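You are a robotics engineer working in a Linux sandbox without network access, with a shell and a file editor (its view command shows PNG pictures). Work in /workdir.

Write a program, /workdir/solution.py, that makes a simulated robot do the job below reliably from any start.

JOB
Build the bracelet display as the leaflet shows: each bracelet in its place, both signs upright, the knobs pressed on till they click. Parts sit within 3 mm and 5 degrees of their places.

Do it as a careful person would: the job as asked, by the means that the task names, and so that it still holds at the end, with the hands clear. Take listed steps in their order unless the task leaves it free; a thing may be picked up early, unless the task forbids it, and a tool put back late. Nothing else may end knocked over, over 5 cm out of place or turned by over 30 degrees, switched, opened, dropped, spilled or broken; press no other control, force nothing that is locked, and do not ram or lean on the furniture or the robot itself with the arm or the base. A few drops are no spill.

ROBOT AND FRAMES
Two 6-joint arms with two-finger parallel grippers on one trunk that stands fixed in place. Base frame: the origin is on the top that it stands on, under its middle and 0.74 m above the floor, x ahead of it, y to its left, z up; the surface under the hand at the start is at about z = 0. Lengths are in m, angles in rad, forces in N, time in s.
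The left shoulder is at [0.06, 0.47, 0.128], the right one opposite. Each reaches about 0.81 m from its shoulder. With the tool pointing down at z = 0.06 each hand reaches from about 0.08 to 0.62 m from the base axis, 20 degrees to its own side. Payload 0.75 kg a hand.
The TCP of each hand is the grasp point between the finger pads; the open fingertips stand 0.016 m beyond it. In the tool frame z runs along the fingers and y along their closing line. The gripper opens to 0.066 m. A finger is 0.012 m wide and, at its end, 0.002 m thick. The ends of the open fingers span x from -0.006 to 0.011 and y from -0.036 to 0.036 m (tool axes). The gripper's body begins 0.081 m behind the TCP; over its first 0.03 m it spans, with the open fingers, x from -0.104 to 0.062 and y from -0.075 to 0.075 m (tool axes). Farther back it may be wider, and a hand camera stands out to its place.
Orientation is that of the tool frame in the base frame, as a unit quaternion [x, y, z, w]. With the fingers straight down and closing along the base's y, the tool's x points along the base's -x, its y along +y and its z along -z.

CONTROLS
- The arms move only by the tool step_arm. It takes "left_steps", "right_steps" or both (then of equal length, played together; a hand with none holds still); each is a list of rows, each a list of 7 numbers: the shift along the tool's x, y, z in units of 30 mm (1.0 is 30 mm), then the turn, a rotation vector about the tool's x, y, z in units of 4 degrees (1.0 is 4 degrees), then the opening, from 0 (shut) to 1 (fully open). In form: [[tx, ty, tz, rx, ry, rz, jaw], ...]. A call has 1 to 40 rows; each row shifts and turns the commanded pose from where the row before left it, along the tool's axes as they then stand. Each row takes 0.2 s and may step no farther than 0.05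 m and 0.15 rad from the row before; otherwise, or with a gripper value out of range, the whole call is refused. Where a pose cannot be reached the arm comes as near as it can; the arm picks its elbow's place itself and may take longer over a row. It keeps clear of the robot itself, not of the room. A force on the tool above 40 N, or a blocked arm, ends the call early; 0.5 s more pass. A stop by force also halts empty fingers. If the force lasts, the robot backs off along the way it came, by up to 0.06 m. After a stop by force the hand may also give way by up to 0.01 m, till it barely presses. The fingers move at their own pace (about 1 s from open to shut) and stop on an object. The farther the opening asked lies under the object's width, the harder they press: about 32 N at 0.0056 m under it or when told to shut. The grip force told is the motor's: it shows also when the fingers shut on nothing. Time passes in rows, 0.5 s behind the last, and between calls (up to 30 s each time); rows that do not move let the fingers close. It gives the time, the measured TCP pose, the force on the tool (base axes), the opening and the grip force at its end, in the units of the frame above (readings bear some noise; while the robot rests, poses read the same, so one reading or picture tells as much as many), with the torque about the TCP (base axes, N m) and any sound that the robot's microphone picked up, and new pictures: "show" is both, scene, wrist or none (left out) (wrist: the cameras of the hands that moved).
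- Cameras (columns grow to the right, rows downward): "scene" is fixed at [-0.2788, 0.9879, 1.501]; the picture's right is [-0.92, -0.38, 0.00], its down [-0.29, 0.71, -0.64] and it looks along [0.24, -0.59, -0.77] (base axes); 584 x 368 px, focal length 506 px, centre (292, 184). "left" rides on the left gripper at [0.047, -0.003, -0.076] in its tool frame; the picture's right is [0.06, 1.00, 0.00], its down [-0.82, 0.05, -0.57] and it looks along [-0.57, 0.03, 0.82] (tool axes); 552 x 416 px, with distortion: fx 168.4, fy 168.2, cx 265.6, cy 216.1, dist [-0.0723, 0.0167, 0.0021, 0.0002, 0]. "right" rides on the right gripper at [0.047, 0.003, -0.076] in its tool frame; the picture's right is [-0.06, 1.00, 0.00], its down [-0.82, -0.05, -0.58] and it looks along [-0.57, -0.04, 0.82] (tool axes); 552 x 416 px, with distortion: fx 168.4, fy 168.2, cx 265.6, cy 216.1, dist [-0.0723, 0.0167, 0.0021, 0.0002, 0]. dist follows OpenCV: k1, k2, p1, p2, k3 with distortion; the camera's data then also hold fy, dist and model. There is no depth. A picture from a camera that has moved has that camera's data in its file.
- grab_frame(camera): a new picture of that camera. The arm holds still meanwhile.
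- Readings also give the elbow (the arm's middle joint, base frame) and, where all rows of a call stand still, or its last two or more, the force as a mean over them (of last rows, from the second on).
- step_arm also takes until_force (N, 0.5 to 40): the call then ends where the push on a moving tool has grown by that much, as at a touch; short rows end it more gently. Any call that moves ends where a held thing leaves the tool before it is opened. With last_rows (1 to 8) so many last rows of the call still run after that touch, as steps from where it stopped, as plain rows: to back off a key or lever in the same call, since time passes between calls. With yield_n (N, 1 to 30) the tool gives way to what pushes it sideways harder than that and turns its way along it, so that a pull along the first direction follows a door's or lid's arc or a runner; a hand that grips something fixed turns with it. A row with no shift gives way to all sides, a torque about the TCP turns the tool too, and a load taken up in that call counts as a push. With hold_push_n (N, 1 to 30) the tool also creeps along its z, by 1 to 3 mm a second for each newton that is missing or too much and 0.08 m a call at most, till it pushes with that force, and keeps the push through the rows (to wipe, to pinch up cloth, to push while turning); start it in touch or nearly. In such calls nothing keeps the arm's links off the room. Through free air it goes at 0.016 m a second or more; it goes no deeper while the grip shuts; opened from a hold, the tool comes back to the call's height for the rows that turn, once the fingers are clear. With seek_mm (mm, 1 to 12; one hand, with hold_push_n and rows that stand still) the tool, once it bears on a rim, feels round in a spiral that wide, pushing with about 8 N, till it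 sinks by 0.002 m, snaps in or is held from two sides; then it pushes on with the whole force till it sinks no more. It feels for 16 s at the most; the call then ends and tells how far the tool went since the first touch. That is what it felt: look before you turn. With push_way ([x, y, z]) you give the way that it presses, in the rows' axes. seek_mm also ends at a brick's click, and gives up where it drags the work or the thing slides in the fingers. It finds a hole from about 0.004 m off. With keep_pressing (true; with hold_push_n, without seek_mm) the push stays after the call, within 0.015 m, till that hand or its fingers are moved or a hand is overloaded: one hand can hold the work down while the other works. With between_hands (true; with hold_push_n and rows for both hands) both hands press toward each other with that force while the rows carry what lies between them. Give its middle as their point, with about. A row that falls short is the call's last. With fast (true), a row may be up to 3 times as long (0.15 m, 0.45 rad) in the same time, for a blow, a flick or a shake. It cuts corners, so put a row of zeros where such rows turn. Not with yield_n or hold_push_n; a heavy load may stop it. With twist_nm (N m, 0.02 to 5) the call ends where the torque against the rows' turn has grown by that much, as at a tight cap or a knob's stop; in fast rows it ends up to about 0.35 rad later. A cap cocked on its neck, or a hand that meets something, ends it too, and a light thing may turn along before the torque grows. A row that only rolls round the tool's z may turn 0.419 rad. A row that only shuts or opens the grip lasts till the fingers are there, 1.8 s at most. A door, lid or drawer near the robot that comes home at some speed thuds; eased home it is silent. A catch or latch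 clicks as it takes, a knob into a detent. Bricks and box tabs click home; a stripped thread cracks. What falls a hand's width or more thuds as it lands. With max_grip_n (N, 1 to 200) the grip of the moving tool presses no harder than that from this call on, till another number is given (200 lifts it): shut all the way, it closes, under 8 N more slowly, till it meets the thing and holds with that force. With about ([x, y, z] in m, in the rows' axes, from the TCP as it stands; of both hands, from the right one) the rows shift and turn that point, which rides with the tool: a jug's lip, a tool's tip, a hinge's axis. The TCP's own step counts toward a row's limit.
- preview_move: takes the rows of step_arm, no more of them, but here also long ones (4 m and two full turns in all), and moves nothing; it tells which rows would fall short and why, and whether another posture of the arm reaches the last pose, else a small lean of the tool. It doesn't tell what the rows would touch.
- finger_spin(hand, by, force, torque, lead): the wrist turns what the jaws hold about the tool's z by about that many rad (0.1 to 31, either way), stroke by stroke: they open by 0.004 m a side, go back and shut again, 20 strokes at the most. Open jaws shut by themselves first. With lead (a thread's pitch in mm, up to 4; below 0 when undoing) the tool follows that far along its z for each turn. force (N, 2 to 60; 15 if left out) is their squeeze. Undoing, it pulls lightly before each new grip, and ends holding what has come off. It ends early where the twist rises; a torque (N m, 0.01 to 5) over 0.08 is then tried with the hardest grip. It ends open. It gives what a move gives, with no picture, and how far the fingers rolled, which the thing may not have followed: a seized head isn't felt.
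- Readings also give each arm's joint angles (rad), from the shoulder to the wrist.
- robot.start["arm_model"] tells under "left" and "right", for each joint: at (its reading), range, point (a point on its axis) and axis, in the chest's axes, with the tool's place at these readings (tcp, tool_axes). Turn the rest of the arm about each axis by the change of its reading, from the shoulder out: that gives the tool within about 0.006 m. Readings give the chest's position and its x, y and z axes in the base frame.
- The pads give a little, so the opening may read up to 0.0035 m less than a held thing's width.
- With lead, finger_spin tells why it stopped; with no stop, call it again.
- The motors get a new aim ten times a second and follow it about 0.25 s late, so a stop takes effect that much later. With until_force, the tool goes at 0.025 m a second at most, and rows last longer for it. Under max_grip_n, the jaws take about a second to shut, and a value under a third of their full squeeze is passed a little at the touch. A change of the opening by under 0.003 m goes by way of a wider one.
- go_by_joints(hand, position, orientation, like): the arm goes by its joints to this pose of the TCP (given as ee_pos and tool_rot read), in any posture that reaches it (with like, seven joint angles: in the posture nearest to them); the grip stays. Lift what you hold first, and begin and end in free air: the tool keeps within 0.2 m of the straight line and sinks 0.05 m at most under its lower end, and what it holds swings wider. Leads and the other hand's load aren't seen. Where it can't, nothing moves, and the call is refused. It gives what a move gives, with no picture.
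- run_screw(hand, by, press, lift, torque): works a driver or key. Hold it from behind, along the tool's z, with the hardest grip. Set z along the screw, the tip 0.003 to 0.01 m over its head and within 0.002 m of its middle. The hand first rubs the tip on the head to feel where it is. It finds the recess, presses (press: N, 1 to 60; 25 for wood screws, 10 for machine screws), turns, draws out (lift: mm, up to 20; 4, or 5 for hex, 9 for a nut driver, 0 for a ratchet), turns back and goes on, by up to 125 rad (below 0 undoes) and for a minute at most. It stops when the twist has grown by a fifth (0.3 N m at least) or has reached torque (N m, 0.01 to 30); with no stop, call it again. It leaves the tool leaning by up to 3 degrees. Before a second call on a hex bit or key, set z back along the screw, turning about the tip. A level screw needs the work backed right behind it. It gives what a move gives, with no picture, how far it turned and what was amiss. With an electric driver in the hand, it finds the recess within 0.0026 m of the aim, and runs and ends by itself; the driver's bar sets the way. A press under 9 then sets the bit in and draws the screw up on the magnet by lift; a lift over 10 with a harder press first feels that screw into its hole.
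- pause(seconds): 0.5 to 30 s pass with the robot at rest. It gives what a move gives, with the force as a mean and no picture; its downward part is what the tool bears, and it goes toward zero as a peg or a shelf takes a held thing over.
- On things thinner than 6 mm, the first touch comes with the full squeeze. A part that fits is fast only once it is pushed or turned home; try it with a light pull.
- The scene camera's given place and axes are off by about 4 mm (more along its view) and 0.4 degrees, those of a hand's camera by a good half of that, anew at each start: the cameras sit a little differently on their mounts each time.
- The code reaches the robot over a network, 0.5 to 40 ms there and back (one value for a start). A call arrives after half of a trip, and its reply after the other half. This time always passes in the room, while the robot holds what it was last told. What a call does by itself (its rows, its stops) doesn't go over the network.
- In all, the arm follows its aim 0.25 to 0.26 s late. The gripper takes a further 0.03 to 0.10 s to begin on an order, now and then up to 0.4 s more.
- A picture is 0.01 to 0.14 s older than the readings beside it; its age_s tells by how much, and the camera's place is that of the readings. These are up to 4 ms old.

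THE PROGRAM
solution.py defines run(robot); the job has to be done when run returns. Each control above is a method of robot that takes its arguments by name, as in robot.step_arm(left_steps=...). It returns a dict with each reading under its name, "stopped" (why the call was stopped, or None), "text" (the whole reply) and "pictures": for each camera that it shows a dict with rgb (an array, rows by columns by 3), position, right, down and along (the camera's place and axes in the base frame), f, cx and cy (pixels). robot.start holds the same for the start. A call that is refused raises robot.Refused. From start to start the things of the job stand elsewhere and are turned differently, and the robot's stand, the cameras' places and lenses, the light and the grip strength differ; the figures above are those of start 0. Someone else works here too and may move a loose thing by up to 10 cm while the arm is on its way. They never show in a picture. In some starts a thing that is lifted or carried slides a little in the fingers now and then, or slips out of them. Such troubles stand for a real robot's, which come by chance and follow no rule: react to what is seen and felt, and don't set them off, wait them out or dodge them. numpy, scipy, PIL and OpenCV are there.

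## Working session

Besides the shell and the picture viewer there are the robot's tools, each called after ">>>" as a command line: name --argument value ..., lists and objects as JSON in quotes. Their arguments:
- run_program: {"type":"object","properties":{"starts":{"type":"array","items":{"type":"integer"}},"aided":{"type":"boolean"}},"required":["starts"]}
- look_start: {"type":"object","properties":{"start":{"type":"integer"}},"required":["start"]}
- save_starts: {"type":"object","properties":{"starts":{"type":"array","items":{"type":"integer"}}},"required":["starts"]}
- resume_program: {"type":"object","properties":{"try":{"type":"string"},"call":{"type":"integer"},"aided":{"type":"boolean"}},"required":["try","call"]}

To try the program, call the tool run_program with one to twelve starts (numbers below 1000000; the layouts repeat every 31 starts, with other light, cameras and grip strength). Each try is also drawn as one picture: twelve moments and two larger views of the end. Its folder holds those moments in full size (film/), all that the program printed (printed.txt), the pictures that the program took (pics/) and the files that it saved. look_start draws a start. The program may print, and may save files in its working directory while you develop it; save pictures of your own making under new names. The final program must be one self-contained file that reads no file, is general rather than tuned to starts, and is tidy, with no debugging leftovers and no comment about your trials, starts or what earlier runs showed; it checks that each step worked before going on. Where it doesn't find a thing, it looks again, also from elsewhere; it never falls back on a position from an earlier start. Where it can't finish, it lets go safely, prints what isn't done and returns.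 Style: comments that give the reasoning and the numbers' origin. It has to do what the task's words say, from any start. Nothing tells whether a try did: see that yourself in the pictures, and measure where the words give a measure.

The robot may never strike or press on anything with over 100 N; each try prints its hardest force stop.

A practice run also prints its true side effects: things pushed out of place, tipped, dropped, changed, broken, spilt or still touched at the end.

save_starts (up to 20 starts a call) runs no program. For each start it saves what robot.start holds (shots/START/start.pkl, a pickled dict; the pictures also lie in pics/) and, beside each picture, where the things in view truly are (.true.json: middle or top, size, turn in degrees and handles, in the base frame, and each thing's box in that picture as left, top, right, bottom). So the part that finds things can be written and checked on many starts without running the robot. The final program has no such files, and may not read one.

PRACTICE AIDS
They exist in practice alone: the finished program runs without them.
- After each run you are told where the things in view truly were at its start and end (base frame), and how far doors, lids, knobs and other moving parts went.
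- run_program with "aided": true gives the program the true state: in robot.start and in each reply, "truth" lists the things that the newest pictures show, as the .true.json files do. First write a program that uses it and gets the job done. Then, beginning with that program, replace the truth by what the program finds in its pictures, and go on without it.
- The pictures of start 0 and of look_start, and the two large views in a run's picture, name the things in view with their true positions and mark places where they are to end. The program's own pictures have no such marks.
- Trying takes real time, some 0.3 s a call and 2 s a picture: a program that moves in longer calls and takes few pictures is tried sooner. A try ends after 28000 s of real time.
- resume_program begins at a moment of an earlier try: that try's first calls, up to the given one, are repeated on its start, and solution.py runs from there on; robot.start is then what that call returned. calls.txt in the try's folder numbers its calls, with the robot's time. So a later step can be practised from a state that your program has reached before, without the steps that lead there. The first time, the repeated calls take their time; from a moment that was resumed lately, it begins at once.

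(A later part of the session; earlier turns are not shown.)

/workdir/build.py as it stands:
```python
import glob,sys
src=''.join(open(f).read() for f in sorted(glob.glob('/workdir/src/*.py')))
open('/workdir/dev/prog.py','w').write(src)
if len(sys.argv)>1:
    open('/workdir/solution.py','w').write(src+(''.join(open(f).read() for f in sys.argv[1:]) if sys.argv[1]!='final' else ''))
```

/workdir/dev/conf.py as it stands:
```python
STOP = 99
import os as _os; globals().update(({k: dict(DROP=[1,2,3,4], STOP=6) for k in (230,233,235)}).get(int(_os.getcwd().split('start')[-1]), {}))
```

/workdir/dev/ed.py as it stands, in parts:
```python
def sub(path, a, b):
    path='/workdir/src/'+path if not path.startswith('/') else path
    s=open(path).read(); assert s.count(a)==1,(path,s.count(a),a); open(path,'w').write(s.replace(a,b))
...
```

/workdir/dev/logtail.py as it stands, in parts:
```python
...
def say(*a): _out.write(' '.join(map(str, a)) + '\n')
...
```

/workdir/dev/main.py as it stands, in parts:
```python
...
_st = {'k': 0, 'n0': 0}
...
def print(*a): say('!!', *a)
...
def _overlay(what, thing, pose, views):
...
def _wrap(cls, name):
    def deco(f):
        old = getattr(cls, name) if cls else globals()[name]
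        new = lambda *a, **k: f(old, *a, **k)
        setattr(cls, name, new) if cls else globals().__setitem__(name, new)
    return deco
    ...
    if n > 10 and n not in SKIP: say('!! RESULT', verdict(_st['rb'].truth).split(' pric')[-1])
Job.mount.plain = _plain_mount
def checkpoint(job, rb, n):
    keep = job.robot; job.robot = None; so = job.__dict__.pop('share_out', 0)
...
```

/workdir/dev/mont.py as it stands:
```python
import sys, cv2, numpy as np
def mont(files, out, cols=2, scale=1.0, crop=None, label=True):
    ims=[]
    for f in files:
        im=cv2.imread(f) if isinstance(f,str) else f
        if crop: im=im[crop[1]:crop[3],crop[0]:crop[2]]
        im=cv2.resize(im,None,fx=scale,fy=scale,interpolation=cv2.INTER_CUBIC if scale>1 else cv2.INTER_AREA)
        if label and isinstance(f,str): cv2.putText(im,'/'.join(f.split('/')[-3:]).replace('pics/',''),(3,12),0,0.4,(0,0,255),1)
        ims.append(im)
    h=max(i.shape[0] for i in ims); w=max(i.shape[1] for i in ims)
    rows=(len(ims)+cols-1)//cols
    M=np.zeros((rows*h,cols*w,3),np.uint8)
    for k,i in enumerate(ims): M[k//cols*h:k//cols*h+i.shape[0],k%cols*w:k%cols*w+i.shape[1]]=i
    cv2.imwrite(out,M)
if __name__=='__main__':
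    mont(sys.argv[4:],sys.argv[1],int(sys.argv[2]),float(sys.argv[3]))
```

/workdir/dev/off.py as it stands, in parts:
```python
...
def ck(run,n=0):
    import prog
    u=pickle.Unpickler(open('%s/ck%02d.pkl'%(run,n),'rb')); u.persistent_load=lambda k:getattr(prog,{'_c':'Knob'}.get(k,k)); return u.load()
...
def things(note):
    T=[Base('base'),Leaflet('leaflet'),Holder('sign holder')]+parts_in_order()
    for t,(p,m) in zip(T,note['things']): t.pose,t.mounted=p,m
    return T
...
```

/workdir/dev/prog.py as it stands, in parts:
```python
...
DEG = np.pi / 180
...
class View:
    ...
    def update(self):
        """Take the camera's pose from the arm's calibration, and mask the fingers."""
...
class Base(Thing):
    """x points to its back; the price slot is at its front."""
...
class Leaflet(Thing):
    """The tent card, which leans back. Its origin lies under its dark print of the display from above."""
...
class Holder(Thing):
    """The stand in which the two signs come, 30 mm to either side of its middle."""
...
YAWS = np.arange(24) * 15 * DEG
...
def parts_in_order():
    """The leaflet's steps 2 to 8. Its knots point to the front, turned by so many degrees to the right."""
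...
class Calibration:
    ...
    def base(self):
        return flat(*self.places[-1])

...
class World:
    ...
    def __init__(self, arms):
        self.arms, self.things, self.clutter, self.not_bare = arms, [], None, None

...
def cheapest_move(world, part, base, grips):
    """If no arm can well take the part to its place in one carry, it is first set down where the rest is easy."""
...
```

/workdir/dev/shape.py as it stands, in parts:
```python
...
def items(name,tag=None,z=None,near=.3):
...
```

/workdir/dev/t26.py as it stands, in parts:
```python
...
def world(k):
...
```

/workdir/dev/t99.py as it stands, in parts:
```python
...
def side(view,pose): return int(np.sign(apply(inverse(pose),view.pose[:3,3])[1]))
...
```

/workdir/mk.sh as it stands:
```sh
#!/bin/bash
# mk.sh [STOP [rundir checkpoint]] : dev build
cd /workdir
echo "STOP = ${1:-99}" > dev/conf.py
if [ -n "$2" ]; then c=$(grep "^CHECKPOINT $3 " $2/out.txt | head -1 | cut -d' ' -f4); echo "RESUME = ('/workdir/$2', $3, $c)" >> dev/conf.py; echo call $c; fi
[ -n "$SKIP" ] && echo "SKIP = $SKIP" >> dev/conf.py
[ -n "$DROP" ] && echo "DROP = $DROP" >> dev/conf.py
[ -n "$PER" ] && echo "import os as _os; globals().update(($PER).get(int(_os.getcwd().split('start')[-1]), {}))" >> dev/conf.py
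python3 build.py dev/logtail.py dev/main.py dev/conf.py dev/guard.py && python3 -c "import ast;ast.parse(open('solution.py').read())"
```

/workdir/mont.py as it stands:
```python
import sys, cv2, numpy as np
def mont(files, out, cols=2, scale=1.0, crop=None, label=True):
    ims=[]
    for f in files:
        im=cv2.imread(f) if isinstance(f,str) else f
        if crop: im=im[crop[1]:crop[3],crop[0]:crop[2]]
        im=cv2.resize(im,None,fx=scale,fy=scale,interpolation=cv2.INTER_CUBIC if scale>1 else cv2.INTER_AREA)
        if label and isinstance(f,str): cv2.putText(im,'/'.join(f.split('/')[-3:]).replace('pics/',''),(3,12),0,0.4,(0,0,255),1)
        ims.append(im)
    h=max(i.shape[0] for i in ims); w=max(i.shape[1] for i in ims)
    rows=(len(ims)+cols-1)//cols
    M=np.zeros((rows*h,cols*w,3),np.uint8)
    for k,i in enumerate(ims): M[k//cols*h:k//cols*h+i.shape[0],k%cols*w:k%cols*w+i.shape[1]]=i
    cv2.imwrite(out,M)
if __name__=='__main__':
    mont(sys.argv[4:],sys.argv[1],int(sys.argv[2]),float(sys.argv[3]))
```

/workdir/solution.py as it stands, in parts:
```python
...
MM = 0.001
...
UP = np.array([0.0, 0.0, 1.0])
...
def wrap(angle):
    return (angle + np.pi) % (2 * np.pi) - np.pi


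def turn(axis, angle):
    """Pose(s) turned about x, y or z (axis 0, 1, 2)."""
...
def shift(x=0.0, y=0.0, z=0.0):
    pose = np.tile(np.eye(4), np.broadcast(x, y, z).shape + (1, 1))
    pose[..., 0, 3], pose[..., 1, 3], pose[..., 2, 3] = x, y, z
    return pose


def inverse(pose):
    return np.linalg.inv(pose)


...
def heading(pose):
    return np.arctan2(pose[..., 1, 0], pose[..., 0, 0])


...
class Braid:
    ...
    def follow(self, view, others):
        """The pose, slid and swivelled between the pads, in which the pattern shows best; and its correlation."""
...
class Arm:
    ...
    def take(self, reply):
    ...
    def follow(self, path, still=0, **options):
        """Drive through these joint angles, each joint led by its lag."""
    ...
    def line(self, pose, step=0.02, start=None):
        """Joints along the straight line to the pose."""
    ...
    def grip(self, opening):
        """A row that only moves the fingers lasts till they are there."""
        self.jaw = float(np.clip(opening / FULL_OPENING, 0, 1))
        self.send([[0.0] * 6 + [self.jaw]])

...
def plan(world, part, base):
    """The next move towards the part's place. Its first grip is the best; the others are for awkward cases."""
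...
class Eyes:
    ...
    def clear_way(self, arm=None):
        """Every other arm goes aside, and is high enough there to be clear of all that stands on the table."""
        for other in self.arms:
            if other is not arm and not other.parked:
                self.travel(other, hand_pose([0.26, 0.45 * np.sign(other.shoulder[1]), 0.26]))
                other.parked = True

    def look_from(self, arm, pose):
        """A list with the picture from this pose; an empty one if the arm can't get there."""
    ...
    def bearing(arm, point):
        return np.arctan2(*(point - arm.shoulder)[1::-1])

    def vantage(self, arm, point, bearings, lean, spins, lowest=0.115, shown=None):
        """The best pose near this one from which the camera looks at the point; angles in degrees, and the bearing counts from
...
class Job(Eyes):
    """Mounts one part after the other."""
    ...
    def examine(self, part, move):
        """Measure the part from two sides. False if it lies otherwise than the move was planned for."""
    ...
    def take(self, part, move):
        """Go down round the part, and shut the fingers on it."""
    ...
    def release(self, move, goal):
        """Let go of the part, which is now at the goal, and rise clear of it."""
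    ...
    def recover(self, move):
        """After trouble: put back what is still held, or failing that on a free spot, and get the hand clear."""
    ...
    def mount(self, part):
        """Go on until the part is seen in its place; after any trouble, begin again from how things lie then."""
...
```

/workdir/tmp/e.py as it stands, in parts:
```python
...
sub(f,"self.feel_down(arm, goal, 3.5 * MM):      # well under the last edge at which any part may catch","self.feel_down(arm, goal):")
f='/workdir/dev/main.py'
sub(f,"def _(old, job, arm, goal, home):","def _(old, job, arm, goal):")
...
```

View /workdir/tmp/a.png

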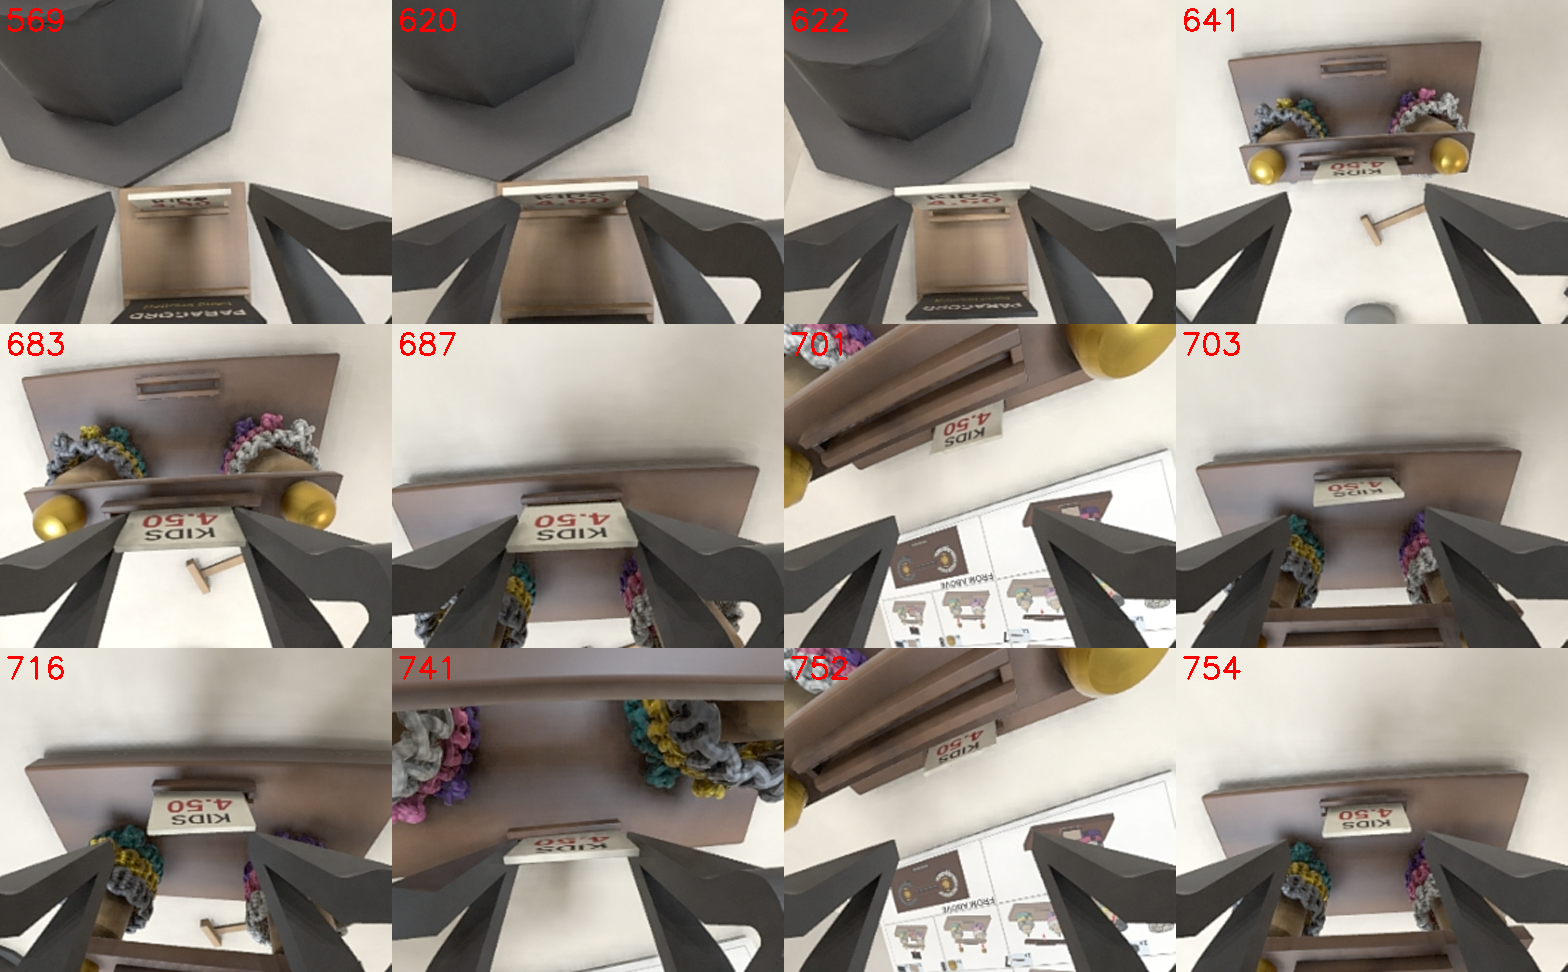

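```bash
cd /workdir/dev && cat > t156.py <<'EOF'
# cost of the pinch and of the edge grip for a price sign that stands in its slot, per layout
from off import *
import os
done={}
for run in sorted(glob.glob('/workdir/runs/0[34]*'),reverse=True):
    L=int(run.split('start')[-1])%31
    if L in done or not os.path.exists(run+'/ck12.pkl'): continue
    try:
        job=ck(run,12); P=job.parts; job.world.not_bare=getattr(job.world,'not_bare',None) or job.world.clutter
        for p,q in zip(P,parts_in_order()):
            p.__dict__.update({k:v for k,v in q.__dict__.items() if k not in('pose','mounted')})
            if p is not P[12]: p.mounted=True; p.pose=job.base.pose@p.place
        for t,q in zip(job.world.things[:3],(Base('base'),Leaflet('leaflet'),Holder('sign holder'))): t.__dict__.update({k:v for k,v in q.__dict__.items() if k not in('pose',)})
        s=P[11]; s.mounted=False; out=[]
        for g in s.grips:
            m=cheapest_move(job.world,s,job.base.pose,[g]); out.append('%s y%.0f l%.0f $%.1f%s'%(m.arm.side[0],YAWS[m.index[0]]/DEG,g.leans[m.index[1]],m.cost,'' if m.final else ' relay'))
        done[L]=out
    except Exception as e: print(run[-14:],repr(e)[:80])
for L in sorted(done): print(L,*done[L],sep=' | ')
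EOF
time python3 t156.py; cat ed.py
```

```text
0 | r y90 l-12 $0.1 | r y180 l0 $10.9
1 | r y90 l-12 $0.1 | r y180 l0 $10.9
2 | r y90 l-12 $0.1 | r y180 l0 $10.9
3 | r y90 l-12 $0.1 | r y180 l0 $10.9
5 | r y90 l-12 $0.1 | r y180 l0 $10.9
6 | l y90 l-24 $0.5 | r y0 l0 $11.8
7 | r y90 l-12 $0.2 | r y0 l0 $11.1
8 | r y90 l-12 $0.1 | r y0 l0 $11.0
9 | r y90 l-12 $0.1 | r y180 l0 $10.9
10 | r y90 l-12 $0.1 | r y0 l0 $11.0
11 | r y90 l-12 $0.1 | r y0 l0 $10.9
12 | r y270 l12 $0.7 | r y180 l0 $11.0
13 | r y90 l-12 $0.1 | r y180 l0 $10.9
14 | r y90 l-12 $0.1 | r y180 l0 $10.9
15 | r y90 l-12 $0.1 | r y180 l0 $10.9
16 | r y90 l-12 $0.1 | r y180 l0 $10.9
17 | r y90 l-12 $0.1 | r y180 l0 $10.9
18 | r y90 l-12 $0.1 | r y180 l0 $10.9
19 | r y90 l-12 $0.1 | r y180 l0 $11.0
20 | r y90 l-12 $0.1 | r y180 l0 $10.9
21 | r y90 l-12 $0.1 | r y180 l0 $10.9
22 | r y90 l-12 $0.1 | r y180 l0 $10.9
23 | r y90 l-12 $0.1 | r y180 l0 $10.9
24 | r y90 l-12 $0.1 | r y180 l0 $10.9
25 | r y90 l-12 $0.1 | r y180 l0 $10.9
26 | r y90 l-12 $0.1 | r y180 l0 $10.9
27 | r y270 l0 $3.5 | r y0 l0 $12.2
28 | r y90 l-12 $0.1 | r y0 l0 $10.9
29 | r y90 l-12 $0.1 | r y180 l0 $10.9
30 | r y90 l-12 $0.1 | r y180 l0 $10.9
def sub(path, a, b):
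    path='/workdir/src/'+path if not path.startswith('/') else path
    s=open(path).read(); assert s.count(a)==1,(path,s.count(a),a); open(path,'w').write(s.replace(a,b))
def cut(path, a, b, new):
    """replace from the start of a up to the start of b (None: the end)"""
    path='/workdir/src/'+path if not path.startswith('/') else path
    s=open(path).read(); i=s.index(a); j=len(s) if b is None else s.index(b,i); open(path,'w').write(s[:i]+new+s[j:])
real	0m17.129s
user	0m16.884s
sys	0m0.152s
```

```bash
cd /workdir/dev && python3 - <<'EOF'
from ed import *
sub('/workdir/dev/main.py',"Job.mount.plain = _plain_mount\n","""LEAN = {}
def _tilt(part): return [(x['tilt'], x['foot_top_z']) for x in _st['rb'].truth if x['name'] == part.name]
def _extra(job, part, arm):
    point = part.pose[:3, 3]; along = wrap(heading(part.pose) - job.bearing(arm, point)) / DEG
    for tag, b, lean in (('endA', along, 25), ('endB', along + 180, 25), ('top', None, 0)):
        bs = np.array([0, 45, -45, 90, -90]) if b is None else wrap(np.array([b]) * DEG) / DEG
        V = job.look_from(arm, job.vantage(arm, point + 0.02 * UP, bs, lean, [0, 45, -45, 90, -90, 135, -135, 180], 0.14))
        if V: say(' %s#%d' % (tag, _overlay(tag, part, part.pose, V)))
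@_wrap(Job, 'mount')
def _(old, job, part):
    old(job, part); n = job.parts.index(part)
    for e in LEAN.get(n, []) if part.mounted else []:
        say('!! LEAN', e); part.mounted = False; move = plan(job.world, part, job.base.pose); arm = move.arm
        try:
            job.clear_way(arm); arm.grip(move.grip.opening); arm.command_known = False; job.take(part, move)
            goal = job.base.pose @ move.goal; leant = goal @ shift(z=4 * MM) @ turn(0, e * DEG) @ shift(z=-3.5 * MM)
            arm.follow(arm.line(leant @ inverse(arm.held), 2 * MM), still=1); job.release(move, goal)
            part.times_fitted = 1; job.examine(part, move); say('!! SEEN', part.name[:5], 'accepted' if part.mounted else 'refused', _tilt(part)); _extra(job, part, arm)
        except Interrupted as t: print(t); job.recover(move)
        if not part.mounted: job.__class__.mount.plain(job, part); say('!! FIXED', _tilt(part))
Job.mount.plain = _plain_mount
""")
EOF
cd .. && PER='{s: dict(LEAN={11: [9, -9, 0, 9], 12: [-9, 9]}) for s in range(270, 400)}' ./mk.sh && tail -5 dev/conf.py
```

```text
STOP = 99
import os as _os; globals().update(({s: dict(LEAN={11: [9, -9, 0, 9], 12: [-9, 9]}) for s in range(270, 400)}).get(int(_os.getcwd().split('start')[-1]), {}))
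```

>>> run_program --starts '[275,306,337,289,291,285,282,286,283,287]' --aided true

```text
start 275: the program ran to its end; ended at 1387 s after 1018 calls; force stops 0; side effects: none; picture: runs/056_start275/film.png
truly, at the start (base frame, m): display base middle [0.355, -0.027, 0.022], turned 85.0 degrees; display roll middle [0.265, 0.197, 0.049], turned -77.0 degrees; display roll middle [0.238, -0.188, 0.049], turned 147.0 degrees; purple bracelet middle [0.128, -0.215, 0.009], turned 21.0 degrees; teal bracelet middle [0.169, 0.138, 0.009], turned 115.0 degrees; pink bracelet middle [0.379, -0.334, 0.009], turned -8.0 degrees; yellow bracelet middle [0.571, 0.184, 0.009], turned 1.0 degrees; white bracelet middle [0.401, 0.206, 0.009], turned -178.0 degrees; grey bracelet middle [0.52, -0.345, 0.009], turned 5.0 degrees; top bar middle [0.129, -0.024, 0.01], turned -44.0 degrees; header sign middle [0.221, -0.366, 0.035], turned -72.0 degrees; price sign middle [0.165, -0.385, 0.03], turned -72.0 degrees; brass knob middle [0.494, -0.082, 0.011], turned -77.0 degrees; brass knob middle [0.474, 0.079, 0.011], turned 158.0 degrees; bar rest middle [0.224, -0.069, 0.006], turned -71.0 degrees; hand crank middle [0.404, 0.32, 0.031], turned -180.0 degrees
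truly, at the end (base frame, m): display base middle [0.352, -0.002, 0.022], turned 56.0 degrees; display roll middle [0.374, 0.057, 0.071], turned 113.0 degrees; display roll middle [0.306, -0.046, 0.071], turned -75.0 degrees; purple bracelet middle [0.308, -0.047, 0.031], turned -9.0 degrees; teal bracelet middle [0.374, 0.053, 0.031], turned -58.0 degrees; pink bracelet middle [0.307, -0.049, 0.049], turned -34.0 degrees; yellow bracelet middle [0.375, 0.054, 0.049], turned -33.0 degrees; white bracelet middle [0.307, -0.049, 0.067], turned -59.0 degrees; grey bracelet middle [0.377, 0.055, 0.067], turned -7.0 degrees; top bar middle [0.34, 0.006, 0.11], turned -124.0 degrees; header sign middle [0.223, -0.366, 0.035], turned -71.0 degrees; price sign middle [0.428, -0.057, 0.002], turned -152.0 degrees; brass knob middle [0.306, -0.046, 0.121], turned -86.0 degrees; brass knob middle [0.374, 0.057, 0.121], turned 125.0 degrees; cover plate middle [0.26, 0.397, 0.013], turned -90.0 degrees; sign holder middle [0.195, -0.375, 0.01], turned -72.0 degrees

start 306: the program ran to its end; ended at 1249 s after 968 calls; force stops 0; side effects: none; picture: runs/056_start306/film.png
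truly, at the start (base frame, m): display base middle [0.355, -0.027, 0.022], turned 85.0 degrees; display roll middle [0.265, 0.197, 0.049], turned -77.0 degrees; display roll middle [0.237, -0.188, 0.049], turned 147.0 degrees; purple bracelet middle [0.128, -0.215, 0.009], turned 21.0 degrees; teal bracelet middle [0.169, 0.138, 0.009], turned 115.0 degrees; pink bracelet middle [0.379, -0.334, 0.009], turned -8.0 degrees; yellow bracelet middle [0.571, 0.184, 0.009], turned 1.0 degrees; white bracelet middle [0.401, 0.206, 0.009], turned -178.0 degrees; grey bracelet middle [0.519, -0.345, 0.009], turned 5.0 degrees; top bar middle [0.129, -0.024, 0.01], turned -44.0 degrees; header sign middle [0.221, -0.366, 0.035], turned -72.0 degrees; brass knob middle [0.494, -0.082, 0.011], turned -77.0 degrees; brass knob middle [0.474, 0.079, 0.011], turned 158.0 degrees; bar rest middle [0.224, -0.069, 0.006], turned -71.0 degrees; hand crank middle [0.404, 0.32, 0.031], turned -180.0 degrees; sign holder middle [0.193, -0.376, 0.01], turned -72.0 degrees
truly, at the end (base frame, m): display base middle [0.356, -0.026, 0.022], turned 86.0 degrees; display roll middle [0.347, 0.037, 0.071], turned 134.0 degrees; display roll middle [0.337, -0.087, 0.071], turned -40.0 degrees; purple bracelet middle [0.34, -0.086, 0.031], turned 21.0 degrees; teal bracelet middle [0.349, 0.034, 0.031], turned -29.0 degrees; pink bracelet middle [0.341, -0.087, 0.049], turned -4.0 degrees; yellow bracelet middle [0.35, 0.036, 0.049], turned -3.0 degrees; white bracelet middle [0.339, -0.088, 0.067], turned -30.0 degrees; grey bracelet middle [0.35, 0.038, 0.067], turned 21.0 degrees; top bar middle [0.343, -0.026, 0.11], turned -95.0 degrees; header sign middle [0.343, -0.026, 0.135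], turned -95.0 degrees; price sign middle [0.4, -0.03, 0.042], turned -94.0 degrees; brass knob middle [0.337, -0.087, 0.121], turned -52.0 degrees; brass knob middle [0.347, 0.037, 0.121], turned 154.0 degrees; cover plate middle [0.26, 0.397, 0.013], turned -90.0 degrees; sign holder middle [0.191, -0.376, 0.01], turned -72.0 degrees

start 337: the program ran to its end; ended at 1276 s after 987 calls; force stops 0; side effects: none; picture: runs/056_start337/film.png
truly, at the start (base frame, m): display base middle [0.355, -0.027, 0.022], turned 85.0 degrees; display roll middle [0.265, 0.197, 0.049], turned -77.0 degrees; display roll middle [0.237, -0.188, 0.049], turned 147.0 degrees; purple bracelet middle [0.128, -0.215, 0.009], turned 21.0 degrees; teal bracelet middle [0.169, 0.138, 0.009], turned 115.0 degrees; pink bracelet middle [0.379, -0.334, 0.009], turned -8.0 degrees; yellow bracelet middle [0.571, 0.184, 0.009], turned 1.0 degrees; white bracelet middle [0.401, 0.206, 0.009], turned -178.0 degrees; grey bracelet middle [0.519, -0.345, 0.009], turned 5.0 degrees; top bar middle [0.129, -0.024, 0.01], turned -44.0 degrees; header sign middle [0.221, -0.366, 0.035], turned -72.0 degrees; price sign middle [0.164, -0.385, 0.03], turned -72.0 degrees; brass knob middle [0.494, -0.082, 0.011], turned -77.0 degrees; brass knob middle [0.474, 0.079, 0.011], turned 158.0 degrees; hand crank middle [0.404, 0.32, 0.031], turned -180.0 degrees; bar rest middle [0.224, -0.069, 0.006], turned -71.0 degrees
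truly, at the end (base frame, m): display base middle [0.354, -0.027, 0.022], turned 85.0 degrees; display roll middle [0.346, 0.036, 0.071], turned 142.0 degrees; display roll middle [0.335, -0.088, 0.071], turned -39.0 degrees; purple bracelet middle [0.337, -0.087, 0.031], turned 19.0 degrees; teal bracelet middle [0.35, 0.035, 0.031], turned -29.0 degrees; pink bracelet middle [0.338, -0.088, 0.049], turned -5.0 degrees; yellow bracelet middle [0.349, 0.037, 0.049], turned -4.0 degrees; white bracelet middle [0.337, -0.088, 0.067], turned -30.0 degrees; grey bracelet middle [0.35, 0.039, 0.067], turned 22.0 degrees; top bar middle [0.34, -0.026, 0.11], turned -95.0 degrees; header sign middle [0.341, -0.027, 0.135], turned -95.0 degrees; price sign middle [0.398, -0.032, 0.042], turned -95.0 degrees; brass knob middle [0.335, -0.088, 0.121], turned -57.0 degrees; brass knob middle [0.346, 0.036, 0.121], turned 153.0 degrees; cover plate middle [0.26, 0.397, 0.013], turned -90.0 degrees; sign holder middle [0.192, -0.376, 0.01], turned -72.0 degrees

start 289: the program ran to its end; ended at 1277 s after 959 calls; force stops 0; side effects: none; picture: runs/056_start289/film.png
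truly, at the start (base frame, m): display base middle [0.393, -0.067, 0.022], turned 1.0 degrees; display roll middle [0.467, 0.248, 0.049], turned -164.0 degrees; display roll middle [0.446, -0.357, 0.049], turned -96.0 degrees; purple bracelet middle [0.088, -0.33, 0.009], turned 113.0 degrees; teal bracelet middle [0.203, 0.084, 0.009], turned -43.0 degrees; pink bracelet middle [0.376, -0.207, 0.009], turned -46.0 degrees; yellow bracelet middle [0.467, 0.096, 0.009], turned -96.0 degrees; white bracelet middle [0.357, 0.101, 0.009], turned -128.0 degrees; grey bracelet middle [0.364, -0.341, 0.009], turned -66.0 degrees; top bar middle [0.161, -0.102, 0.01], turned -91.0 degrees; header sign middle [0.268, -0.303, 0.035], turned -93.0 degrees; price sign middle [0.208, -0.3, 0.03], turned -93.0 degrees; brass knob middle [0.137, 0.257, 0.011], turned -119.0 degrees; brass knob middle [0.256, 0.179, 0.011], turned 55.0 degrees; hand crank middle [0.404, 0.32, 0.031], turned -180.0 degrees; bar rest middle [0.21, -0.08, 0.006], turned -90.0 degrees
truly, at the end (base frame, m): display base middle [0.393, -0.067, 0.022], turned 1.0 degrees; display roll middle [0.455, -0.052, 0.071], turned 94.0 degrees; display roll middle [0.331, -0.055, 0.071], turned -4.0 degrees; purple bracelet middle [0.333, -0.059, 0.031], turned -64.0 degrees; teal bracelet middle [0.455, -0.055, 0.031], turned -114.0 degrees; pink bracelet middle [0.331, -0.058, 0.049], turned -89.0 degrees; yellow bracelet middle [0.454, -0.055, 0.049], turned -88.0 degrees; white bracelet middle [0.33, -0.059, 0.067], turned -114.0 degrees; grey bracelet middle [0.456, -0.056, 0.067], turned -64.0 degrees; top bar middle [0.392, -0.053, 0.11], turned 1.0 degrees; header sign middle [0.391, -0.053,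 0.135], turned -179.0 degrees; price sign middle [0.393, -0.111, 0.042], turned -178.0 degrees; brass knob middle [0.455, -0.052, 0.121], turned 61.0 degrees; brass knob middle [0.331, -0.055, 0.121], turned 150.0 degrees; cover plate middle [0.26, 0.397, 0.013], turned -90.0 degrees; cord hook middle [0.39, 0.425, 0.029], turned -90.0 degrees

start 291: the program ran to its end; ended at 1132 s after 876 calls; force stops 0; side effects: none; picture: runs/056_start291/film.png
truly, at the start (base frame, m): display base middle [0.378, -0.14, 0.022], turned -175.0 degrees; display roll middle [0.073, -0.117, 0.049], turned -176.0 degrees; display roll middle [0.197, -0.459, 0.049], turned 99.0 degrees; purple bracelet middle [0.096, -0.336, 0.009], turned -167.0 degrees; teal bracelet middle [0.261, 0.015, 0.009], turned -107.0 degrees; pink bracelet middle [0.373, -0.289, 0.009], turned -48.0 degrees; yellow bracelet middle [0.448, 0.002, 0.009], turned 70.0 degrees; white bracelet middle [0.512, 0.114, 0.009], turned 97.0 degrees; grey bracelet middle [0.378, -0.48, 0.009], turned -19.0 degrees; top bar middle [0.12, 0.081, 0.01], turned -12.0 degrees; header sign middle [0.261, -0.359, 0.035], turned -96.0 degrees; price sign middle [0.201, -0.353, 0.03], turned -96.0 degrees; brass knob middle [0.336, 0.071, 0.011], turned 74.0 degrees; brass knob middle [0.334, 0.005, 0.011], turned -162.0 degrees; hand crank middle [0.404, 0.22, 0.031], turned -180.0 degrees; sign holder middle [0.231, -0.356, 0.01], turned -96.0 degrees
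truly, at the end (base frame, m): display base middle [0.378, -0.139, 0.022], turned -176.0 degrees; display roll middle [0.441, -0.149, 0.071], turned 93.0 degrees; display roll middle [0.318, -0.158, 0.071], turned 14.0 degrees; purple bracelet middle [0.439, -0.146, 0.031], turned 119.0 degrees; teal bracelet middle [0.319, -0.156, 0.031], turned 69.0 degrees; pink bracelet middle [0.441, -0.146, 0.049], turned 94.0 degrees; yellow bracelet middle [0.317, -0.155, 0.049], turned 94.0 degrees; white bracelet middle [0.442, -0.146, 0.067], turned 69.0 degrees; grey bracelet middle [0.316, -0.155, 0.067], turned 120.0 degrees; top bar middle [0.38, -0.154, 0.11], turned -176.0 degrees; header sign middle [0.38, -0.154, 0.135], turned 4.0 degrees; price sign middle [0.374, -0.095, 0.042], turned 4.0 degrees; brass knob middle [0.441, -0.149, 0.121], turned 20.0 degrees; brass knob middle [0.318, -0.158, 0.121], turned 143.0 degrees; sign holder middle [0.232, -0.356, 0.01], turned -96.0 degrees; twister base middle [0.315, 0.54, 0.029], turned -90.0 degrees

start 285: the program ran to its end; ended at 1224 s after 1015 calls; force stops 0; side effects: none; picture: runs/056_start285/film.png
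truly, at the start (base frame, m): display base middle [0.385, -0.048, 0.022], turned -125.0 degrees; display roll middle [0.492, 0.243, 0.049], turned 49.0 degrees; display roll middle [0.412, -0.464, 0.049], turned -138.0 degrees; purple bracelet middle [0.054, -0.173, 0.009], turned 36.0 degrees; teal bracelet middle [0.104, 0.254, 0.009], turned -94.0 degrees; pink bracelet middle [0.464, -0.29, 0.009], turned -7.0 degrees; yellow bracelet middle [0.331, 0.159, 0.009], turned -12.0 degrees; white bracelet middle [0.228, 0.163, 0.009], turned 92.0 degrees; grey bracelet middle [0.289, -0.264, 0.009], turned 105.0 degrees; top bar middle [0.105, 0.075, 0.01], turned -98.0 degrees; header sign middle [0.203, -0.357, 0.035], turned -82.0 degrees; price sign middle [0.143, -0.365, 0.03], turned -82.0 degrees; brass knob middle [0.449, 0.143, 0.011], turned 46.0 degrees; brass knob middle [0.133, -0.047, 0.011], turned 96.0 degrees; hand crank middle [0.404, 0.32, 0.031], turned -180.0 degrees; cord hook middle [0.39, 0.375, 0.029], turned -90.0 degrees
truly, at the end (base frame, m): display base middle [0.386, -0.048, 0.022], turned -126.0 degrees; display roll middle [0.433, -0.006, 0.071], turned 5.0 degrees; display roll middle [0.361, -0.107, 0.071], turned -176.0 degrees; purple bracelet middle [0.43, -0.005, 0.031], turned 169.0 degrees; teal bracelet middle [0.36, -0.105, 0.031], turned 119.0 degrees; pink bracelet middle [0.431, -0.003, 0.049], turned 144.0 degrees; yellow bracelet middle [0.358, -0.105, 0.049], turned 145.0 degrees; white bracelet middle [0.432, -0.004, 0.067], turned 120.0 degrees; grey bracelet middle [0.359, -0.106, 0.067], turned 170.0 degrees; top bar middle [0.398, -0.056, 0.11], turned -125.0 degrees; header sign middle [0.399, -0.056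, 0.135], turned 55.0 degrees; price sign middle [0.35, -0.023, 0.042], turned 54.0 degrees; brass knob middle [0.433, -0.006, 0.121], turned 73.0 degrees; brass knob middle [0.361, -0.107, 0.121], turned 59.0 degrees; cover plate middle [0.26, 0.397, 0.013], turned -90.0 degrees; cord hook middle [0.39, 0.425, 0.029], turned -90.0 degrees

start 282: the program ran to its end; ended at 1267 s after 1060 calls; force stops 0; side effects: none; picture: runs/056_start282/film.png
truly, at the start (base frame, m): display base middle [0.329, -0.089, 0.022], turned -84.0 degrees; display roll middle [0.222, 0.217, 0.049], turned -112.0 degrees; display roll middle [0.396, -0.26, 0.049], turned -112.0 degrees; purple bracelet middle [0.331, -0.434, 0.009], turned -174.0 degrees; teal bracelet middle [0.078, 0.119, 0.009], turned -17.0 degrees; pink bracelet middle [0.052, -0.219, 0.009], turned -169.0 degrees; yellow bracelet middle [0.422, 0.236, 0.009], turned 167.0 degrees; white bracelet middle [0.184, 0.094, 0.009], turned -127.0 degrees; grey bracelet middle [0.21, -0.285, 0.009], turned 164.0 degrees; top bar middle [0.153, -0.136, 0.022], turned -169.0 degrees; header sign middle [0.239, -0.398, 0.035], turned -66.0 degrees; price sign middle [0.185, -0.423, 0.03], turned -66.0 degrees; brass knob middle [0.1, 0.024, 0.011], turned -13.0 degrees; brass knob middle [0.143, 0.004, 0.011], turned 83.0 degrees; hand crank middle [0.354, 0.32, 0.031], turned -180.0 degrees; sign holder middle [0.212, -0.411, 0.01], turned -66.0 degrees
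truly, at the end (base frame, m): display base middle [0.329, -0.089, 0.022], turned -84.0 degrees; display roll middle [0.336, -0.026, 0.071], turned -81.0 degrees; display roll middle [0.35, -0.149, 0.071], turned -112.0 degrees; purple bracelet middle [0.334, -0.027, 0.031], turned -148.0 degrees; teal bracelet middle [0.347, -0.147, 0.031], turned 159.0 degrees; pink bracelet middle [0.335, -0.025, 0.049], turned -173.0 degrees; yellow bracelet middle [0.347, -0.149, 0.049], turned -174.0 degrees; white bracelet middle [0.333, -0.026, 0.067], turned 161.0 degrees; grey bracelet middle [0.346, -0.15, 0.067], turned -148.0 degrees; top bar middle [0.343, -0.088, 0.11], turned -83.0 degrees; header sign middle [0.343, -0.087, 0.135], turned 97.0 degrees; price sign middle [0.284, -0.093, 0.033], turned 95.0 degrees; brass knob middle [0.336, -0.026, 0.121], turned -84.0 degrees; brass knob middle [0.35, -0.149, 0.121], turned 90.0 degrees; cord hook middle [0.34, 0.475, 0.029], turned -90.0 degrees; cord hook middle [0.34, 0.425, 0.029], turned -90.0 degrees

start 286: the program ran to its end; ended at 1209 s after 942 calls; force stops 0; side effects: none; picture: runs/056_start286/film.png
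truly, at the start (base frame, m): display base middle [0.406, -0.085, 0.022], turned -107.0 degrees; display roll middle [0.496, 0.262, 0.049], turned -56.0 degrees; display roll middle [0.273, -0.476, 0.049], turned 51.0 degrees; purple bracelet middle [0.247, -0.192, 0.009], turned 24.0 degrees; teal bracelet middle [0.202, 0.159, 0.009], turned 90.0 degrees; pink bracelet middle [0.446, -0.402, 0.009], turned -76.0 degrees; yellow bracelet middle [0.435, 0.162, 0.009], turned -9.0 degrees; white bracelet middle [0.322, 0.149, 0.009], turned 44.0 degrees; grey bracelet middle [0.418, -0.302, 0.009], turned 162.0 degrees; top bar middle [0.187, -0.008, 0.016], turned -3.0 degrees; header sign middle [0.24, -0.363, 0.035], turned -95.0 degrees; price sign middle [0.181, -0.358, 0.03], turned -95.0 degrees; brass knob middle [0.483, 0.083, 0.011], turned 172.0 degrees; brass knob middle [0.127, 0.164, 0.011], turned 38.0 degrees; bar rest middle [0.199, -0.074, 0.006], turned -105.0 degrees; hand crank middle [0.404, 0.32, 0.031], turned -180.0 degrees
truly, at the end (base frame, m): display base middle [0.406, -0.086, 0.022], turned -107.0 degrees; display roll middle [0.438, -0.031, 0.071], turned -42.0 degrees; display roll middle [0.401, -0.149, 0.071], turned 36.0 degrees; purple bracelet middle [0.435, -0.031, 0.031], turned -173.0 degrees; teal bracelet middle [0.4, -0.147, 0.031], turned 138.0 degrees; pink bracelet middle [0.436, -0.03, 0.049], turned 162.0 degrees; yellow bracelet middle [0.397, -0.148, 0.049], turned 163.0 degrees; white bracelet middle [0.436, -0.03, 0.067], turned 137.0 degrees; grey bracelet middle [0.399, -0.149, 0.067], turned -172.0 degrees; top bar middle [0.42, -0.09, 0.11], turned 73.0 degrees; header sign middle [0.42, -0.091, 0.135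], turned 72.0 degrees; price sign middle [0.364, -0.074, 0.042], turned 72.0 degrees; brass knob middle [0.401, -0.149, 0.121], turned 179.0 degrees; brass knob middle [0.438, -0.031, 0.121], turned 14.0 degrees; cover plate middle [0.26, 0.397, 0.013], turned -90.0 degrees; sign holder middle [0.209, -0.361, 0.01], turned -95.0 degrees

start 283: the program ran to its end; ended at 1127 s after 973 calls; force stops 0; side effects: none; picture: runs/056_start283/film.png
truly, at the start (base frame, m): display base middle [0.36, -0.08, 0.022], turned -90.0 degrees; display roll middle [0.449, 0.222, 0.049], turned -43.0 degrees; display roll middle [0.501, -0.41, 0.049], turned 95.0 degrees; purple bracelet middle [0.404, -0.41, 0.009], turned 94.0 degrees; teal bracelet middle [0.215, 0.059, 0.009], turned 73.0 degrees; pink bracelet middle [0.411, -0.257, 0.009], turned -167.0 degrees; yellow bracelet middle [0.463, 0.102, 0.009], turned 123.0 degrees; white bracelet middle [0.136, 0.208, 0.009], turned 43.0 degrees; grey bracelet middle [0.21, -0.206, 0.009], turned 23.0 degrees; top bar middle [0.474, -0.105, 0.01], turned 71.0 degrees; header sign middle [0.297, -0.384, 0.035], turned -79.0 degrees; price sign middle [0.238, -0.396, 0.03], turned -79.0 degrees; brass knob middle [0.322, 0.139, 0.011], turned 57.0 degrees; brass knob middle [0.134, 0.028, 0.011], turned -180.0 degrees; bar rest middle [0.21, -0.08, 0.006], turned -90.0 degrees; sign holder middle [0.267, -0.39, 0.01], turned -79.0 degrees
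truly, at the end (base frame, m): display base middle [0.36, -0.08, 0.022], turned -91.0 degrees; display roll middle [0.375, -0.018, 0.071], turned -44.0 degrees; display roll middle [0.373, -0.142, 0.071], turned 92.0 degrees; purple bracelet middle [0.372, -0.018, 0.031], turned -155.0 degrees; teal bracelet middle [0.372, -0.142, 0.031], turned 155.0 degrees; pink bracelet middle [0.372, -0.018, 0.049], turned -179.0 degrees; yellow bracelet middle [0.371, -0.142, 0.049], turned 179.0 degrees; white bracelet middle [0.371, -0.017, 0.067], turned 156.0 degrees; grey bracelet middle [0.371, -0.142, 0.067], turned -155.0 degrees; top bar middle [0.374, -0.08, 0.11], turned 89.0 degrees; header sign middle [0.373, -0.081, 0.135], turned 89.0 degrees; price sign middle [0.316, -0.079, 0.042], turned 89.0 degrees; brass knob middle [0.375, -0.018, 0.121], turned 90.0 degrees; brass knob middle [0.373, -0.142, 0.121], turned 174.0 degrees; sign holder middle [0.268, -0.39, 0.01], turned -79.0 degrees; cover plate middle [0.26, 0.397, 0.013], turned -90.0 degrees

start 287: the program ran to its end; ended at 1263 s after 980 calls; force stops 0; side effects: none; picture: runs/056_start287/film.png
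truly, at the start (base frame, m): display base middle [0.402, -0.116, 0.022], turned -112.0 degrees; display roll middle [0.357, 0.2, 0.049], turned -88.0 degrees; display roll middle [0.04, -0.311, 0.049], turned -103.0 degrees; purple bracelet middle [0.111, -0.165, 0.009], turned 67.0 degrees; teal bracelet middle [0.108, 0.062, 0.009], turned -84.0 degrees; pink bracelet middle [0.548, -0.337, 0.009], turned 33.0 degrees; yellow bracelet middle [0.338, 0.095, 0.009], turned -166.0 degrees; white bracelet middle [0.231, 0.087, 0.009], turned 56.0 degrees; grey bracelet middle [0.329, -0.363, 0.009], turned 162.0 degrees; top bar middle [0.181, -0.056, 0.017], turned -174.0 degrees; header sign middle [0.211, -0.289, 0.035], turned -89.0 degrees; price sign middle [0.151, -0.29, 0.03], turned -89.0 degrees; brass knob middle [0.387, 0.273, 0.011], turned 82.0 degrees; brass knob middle [0.127, 0.134, 0.011], turned 70.0 degrees; bar rest middle [0.21, -0.08, 0.006], turned -90.0 degrees; sign holder middle [0.181, -0.29, 0.01], turned -89.0 degrees
truly, at the end (base frame, m): display base middle [0.401, -0.118, 0.022], turned -111.0 degrees; display roll middle [0.436, -0.065, 0.071], turned -60.0 degrees; display roll middle [0.392, -0.181, 0.071], turned -5.0 degrees; purple bracelet middle [0.434, -0.064, 0.031], turned -176.0 degrees; teal bracelet middle [0.39, -0.178, 0.031], turned 134.0 degrees; pink bracelet middle [0.433, -0.065, 0.049], turned 159.0 degrees; yellow bracelet middle [0.388, -0.179, 0.049], turned 159.0 degrees; white bracelet middle [0.434, -0.063, 0.067], turned 134.0 degrees; grey bracelet middle [0.39, -0.18, 0.067], turned -176.0 degrees; top bar middle [0.414, -0.122, 0.11], turned -111.0 degrees; header sign middle [0.413, -0.122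, 0.135], turned 69.0 degrees; price sign middle [0.36, -0.102, 0.042], turned 69.0 degrees; brass knob middle [0.436, -0.065, 0.121], turned -77.0 degrees; brass knob middle [0.392, -0.181, 0.121], turned 54.0 degrees; cover plate middle [0.26, 0.397, 0.013], turned -90.0 degrees; cord hook middle [0.39, 0.475, 0.029], turned -90.0 degrees
```

```bash
cd /workdir && cp tmp/solution_050.py solution.py; for r in runs/056_*; do echo "== $r"; sed -n '/^CHECKPOINT 11/,$p' $r/out.txt | grep -E '^!!|VERDICT' | sed -e 's/^!! //' -e 's/.* pric /pric /' -e 's/price sign: //' -e 's/header sign: //' | tr '\n' ';' | cut -c1-1100; echo; done
```

```text
== runs/056_start275
RESULT  0.4/0/0/0 head 361.1/-100/24/0;LEAN 9;SEEN price accepted [(0, [0.022, 0.062])];LEAN -9;SEEN price refused [(7, [0.022, 0.062])];FIXED [(0, [0.022, 0.062])];LEAN 0;the fingers are held up;FIXED [(0, [0.022, 0.062])];LEAN 9;find base [353.2 -8.0 -0.1];SEEN price refused [(90, [0.0, 0.003])];it isn't where it was;it isn't where it was;it isn't where it was;find sign holder [189.5 -379.3 -2.1] T[-2.4 1.0 0.5]y0;it isn't where it was;it isn't where it was;it isn't where it was;find sign holder [189.5 -379.3 -1.9] T[3.6 -0.2 3.0]y-0;it isn't where it was;it isn't where it was;it isn't where it was;find sign holder [189.6 -379.1 -1.6] T[4.2 -0.8 3.1]y0;it isn't where it was;it isn't where it was;it isn't where it was;find sign holder [189.4 -379.3 -2.3] T[4.0 0.1 0.9]y-0;it isn't where it was;it isn't where it was;it isn't where it was;find sign holder [189.7 -379.4 -1.8] T[3.4 -0.1 2.7]y0;it isn't where it was;it isn't where it was;it isn't where it was;find sign holder [189.8 -379.0 -1.7] T[3.6 -1.0 3.3]y-0;it isn't where it was;it isn't where it was;it isn't where it was;find si

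== runs/056_start282
RESULT  0.4/0/1/0 head 328.3/-100/18/0;LEAN 9;SEEN price accepted [(0, [0.022, 0.062])];LEAN -9;SEEN price accepted [(0, [0.022, 0.062])];LEAN 0;SEEN price accepted [(0, [0.022, 0.062])];LEAN 9;SEEN price refused [(6, [0.022, 0.062])];FIXED [(90, [0.031, 0.034])];RESULT  1.0/9/-1/90 head 0.5/0/1/0;LEAN -9;SEEN heade refused [(7, [0.11, 0.16])];FIXED [(0, [0.11, 0.16])];LEAN 9;SEEN heade refused [(7, [0.11, 0.16])];FIXED [(0, [0.11, 0.16])];The display is built.;pric 1.0/9/-1/90 head 0.5/0/1/0;

== runs/056_start283
RESULT  0.5/0/0/0 head 313.6/-100/11/0;LEAN 9;SEEN price accepted [(0, [0.022, 0.062])];LEAN -9;SEEN price refused [(6, [0.022, 0.062])];FIXED [(0, [0.022, 0.062])];LEAN 0;SEEN price accepted [(0, [0.022, 0.062])];LEAN 9;SEEN price accepted [(0, [0.022, 0.062])];RESULT  0.5/0/0/0 head 1.2/0/1/0;LEAN -9;SEEN heade refused [(7, [0.11, 0.16])];FIXED [(0, [0.11, 0.16])];LEAN 9;SEEN heade accepted [(0, [0.11, 0.16])];The display is built.;pric 0.5/0/0/0 head 1.3/0/0/0;

== runs/056_start285
no grasp is in reach and clear;find sign holder [168.6 -361.5 -1.6] T[1.7 -1.2 3.0]y1;RESULT  1.5/0/1/0 head 358.1/-100/44/0;LEAN 9;SEEN price accepted [(0, [0.022, 0.062])];LEAN -9;SEEN price accepted [(0, [0.022, 0.062])];LEAN 0;SEEN price accepted [(0, [0.022, 0.062])];LEAN 9;SEEN price accepted [(5, [0.022, 0.062])];RESULT  2.3/0/0/5 head 1.3/0/0/0;LEAN -9;SEEN heade refused [(7, [0.11, 0.16])];FIXED [(0, [0.11, 0.16])];LEAN 9;SEEN heade refused [(7, [0.11, 0.16])];FIXED [(0, [0.11, 0.16])];The display is built.;pric 1.2/0/0/0 head 1.7/0/1/0;

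== runs/056_start286
RESULT  0.4/0/0/0 head 327.7/-100/14/0;LEAN 9;SEEN price accepted [(0, [0.022, 0.062])];LEAN -9;SEEN price accepted [(0, [0.022, 0.062])];LEAN 0;SEEN price accepted [(0, [0.022, 0.062])];LEAN 9;SEEN price refused [(7, [0.022, 0.062])];FIXED [(0, [0.022, 0.062])];RESULT  1.2/0/-1/0 head 1.2/0/0/0;LEAN -9;SEEN heade accepted [(7, [0.11, 0.16])];LEAN 9;SEEN heade refused [(7, [0.11, 0.16])];FIXED [(0, [0.11, 0.16])];The display is built.;pric 1.2/0/-1/0 head 1.1/0/-1/0;

== runs/056_start287
RESULT  0.7/0/0/0 head 264.0/-100/23/0;LEAN 9;SEEN price refused [(7, [0.022, 0.062])];FIXED [(0, [0.022, 0.062])];LEAN -9;SEEN price refused [(7, [0.022, 0.062])];FIXED [(0, [0.022, 0.062])];LEAN 0;SEEN price accepted [(0, [0.022, 0.062])];LEAN 9;SEEN price accepted [(0, [0.022, 0.062])];RESULT  0.5/0/0/0 head 2.0/0/0/0;LEAN -9;SEEN heade refused [(7, [0.11, 0.16])];FIXED [(0, [0.11, 0.16])];LEAN 9;SEEN heade refused [(7, [0.11, 0.16])];FIXED [(0, [0.11, 0.16])];The display is built.;pric 0.5/0/0/0 head 1.5/0/0/0;

== runs/056_start289
RESULT  0.5/0/1/0 head 277.6/-100/86/0;LEAN 9;SEEN price accepted [(0, [0.022, 0.062])];LEAN -9;SEEN price accepted [(0, [0.022, 0.062])];LEAN 0;SEEN price accepted [(0, [0.022, 0.062])];LEAN 9;SEEN price refused [(5, [0.022, 0.062])];FIXED [(0, [0.022, 0.062])];RESULT  0.9/0/1/0 head 1.8/0/0/0;LEAN -9;SEEN heade refused [(7, [0.11, 0.16])];FIXED [(0, [0.11, 0.16])];LEAN 9;SEEN heade refused [(7, [0.11, 0.16])];FIXED [(0, [0.11, 0.16])];The display is built.;pric 0.9/0/1/0 head 1.8/0/0/0;

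== runs/056_start291
RESULT  1.3/0/0/0 head 236.2/-100/79/0;LEAN 9;SEEN price accepted [(0, [0.022, 0.062])];LEAN -9;SEEN price accepted [(7, [0.022, 0.062])];LEAN 0;SEEN price accepted [(7, [0.022, 0.062])];LEAN 9;SEEN price accepted [(0, [0.022, 0.062])];RESULT  1.0/0/0/0 head 1.4/0/0/0;LEAN -9;SEEN heade refused [(7, [0.11, 0.16])];FIXED [(0, [0.11, 0.16])];LEAN 9;SEEN heade refused [(7, [0.11, 0.16])];FIXED [(0, [0.11, 0.16])];The display is built.;pric 1.0/0/0/0 head 1.5/0/0/0;

== runs/056_start306
RESULT  1.9/0/0/0 head 361.1/-100/23/0;LEAN 9;SEEN price refused [(7, [0.022, 0.062])];FIXED [(0, [0.022, 0.062])];LEAN -9;SEEN price accepted [(0, [0.022, 0.062])];LEAN 0;SEEN price accepted [(0, [0.022, 0.062])];LEAN 9;SEEN price refused [(7, [0.022, 0.062])];FIXED [(0, [0.022, 0.062])];RESULT  1.0/0/0/0 head 2.2/0/-1/0;LEAN -9;SEEN heade refused [(7, [0.11, 0.16])];FIXED [(0, [0.11, 0.16])];LEAN 9;SEEN heade refused [(7, [0.11, 0.16])];FIXED [(0, [0.11, 0.16])];The display is built.;pric 1.0/0/0/0 head 1.4/0/-1/0;

== runs/056_start337
a pose is out of reach;RESULT  0.4/0/0/0 head 360.4/-100/23/0;LEAN 9;SEEN price accepted [(0, [0.022, 0.062])];LEAN -9;SEEN price refused [(7, [0.022, 0.062])];FIXED [(0, [0.022, 0.062])];LEAN 0;SEEN price accepted [(0, [0.022, 0.062])];LEAN 9;SEEN price accepted [(0, [0.022, 0.062])];RESULT  1.2/0/0/0 head 1.6/0/0/0;LEAN -9;SEEN heade refused [(7, [0.11, 0.16])];FIXED [(0, [0.11, 0.16])];LEAN 9;SEEN heade refused [(7, [0.11, 0.16])];FIXED [(0, [0.11, 0.16])];The display is built.;pric 1.2/0/0/0 head 1.5/0/0/0;
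```

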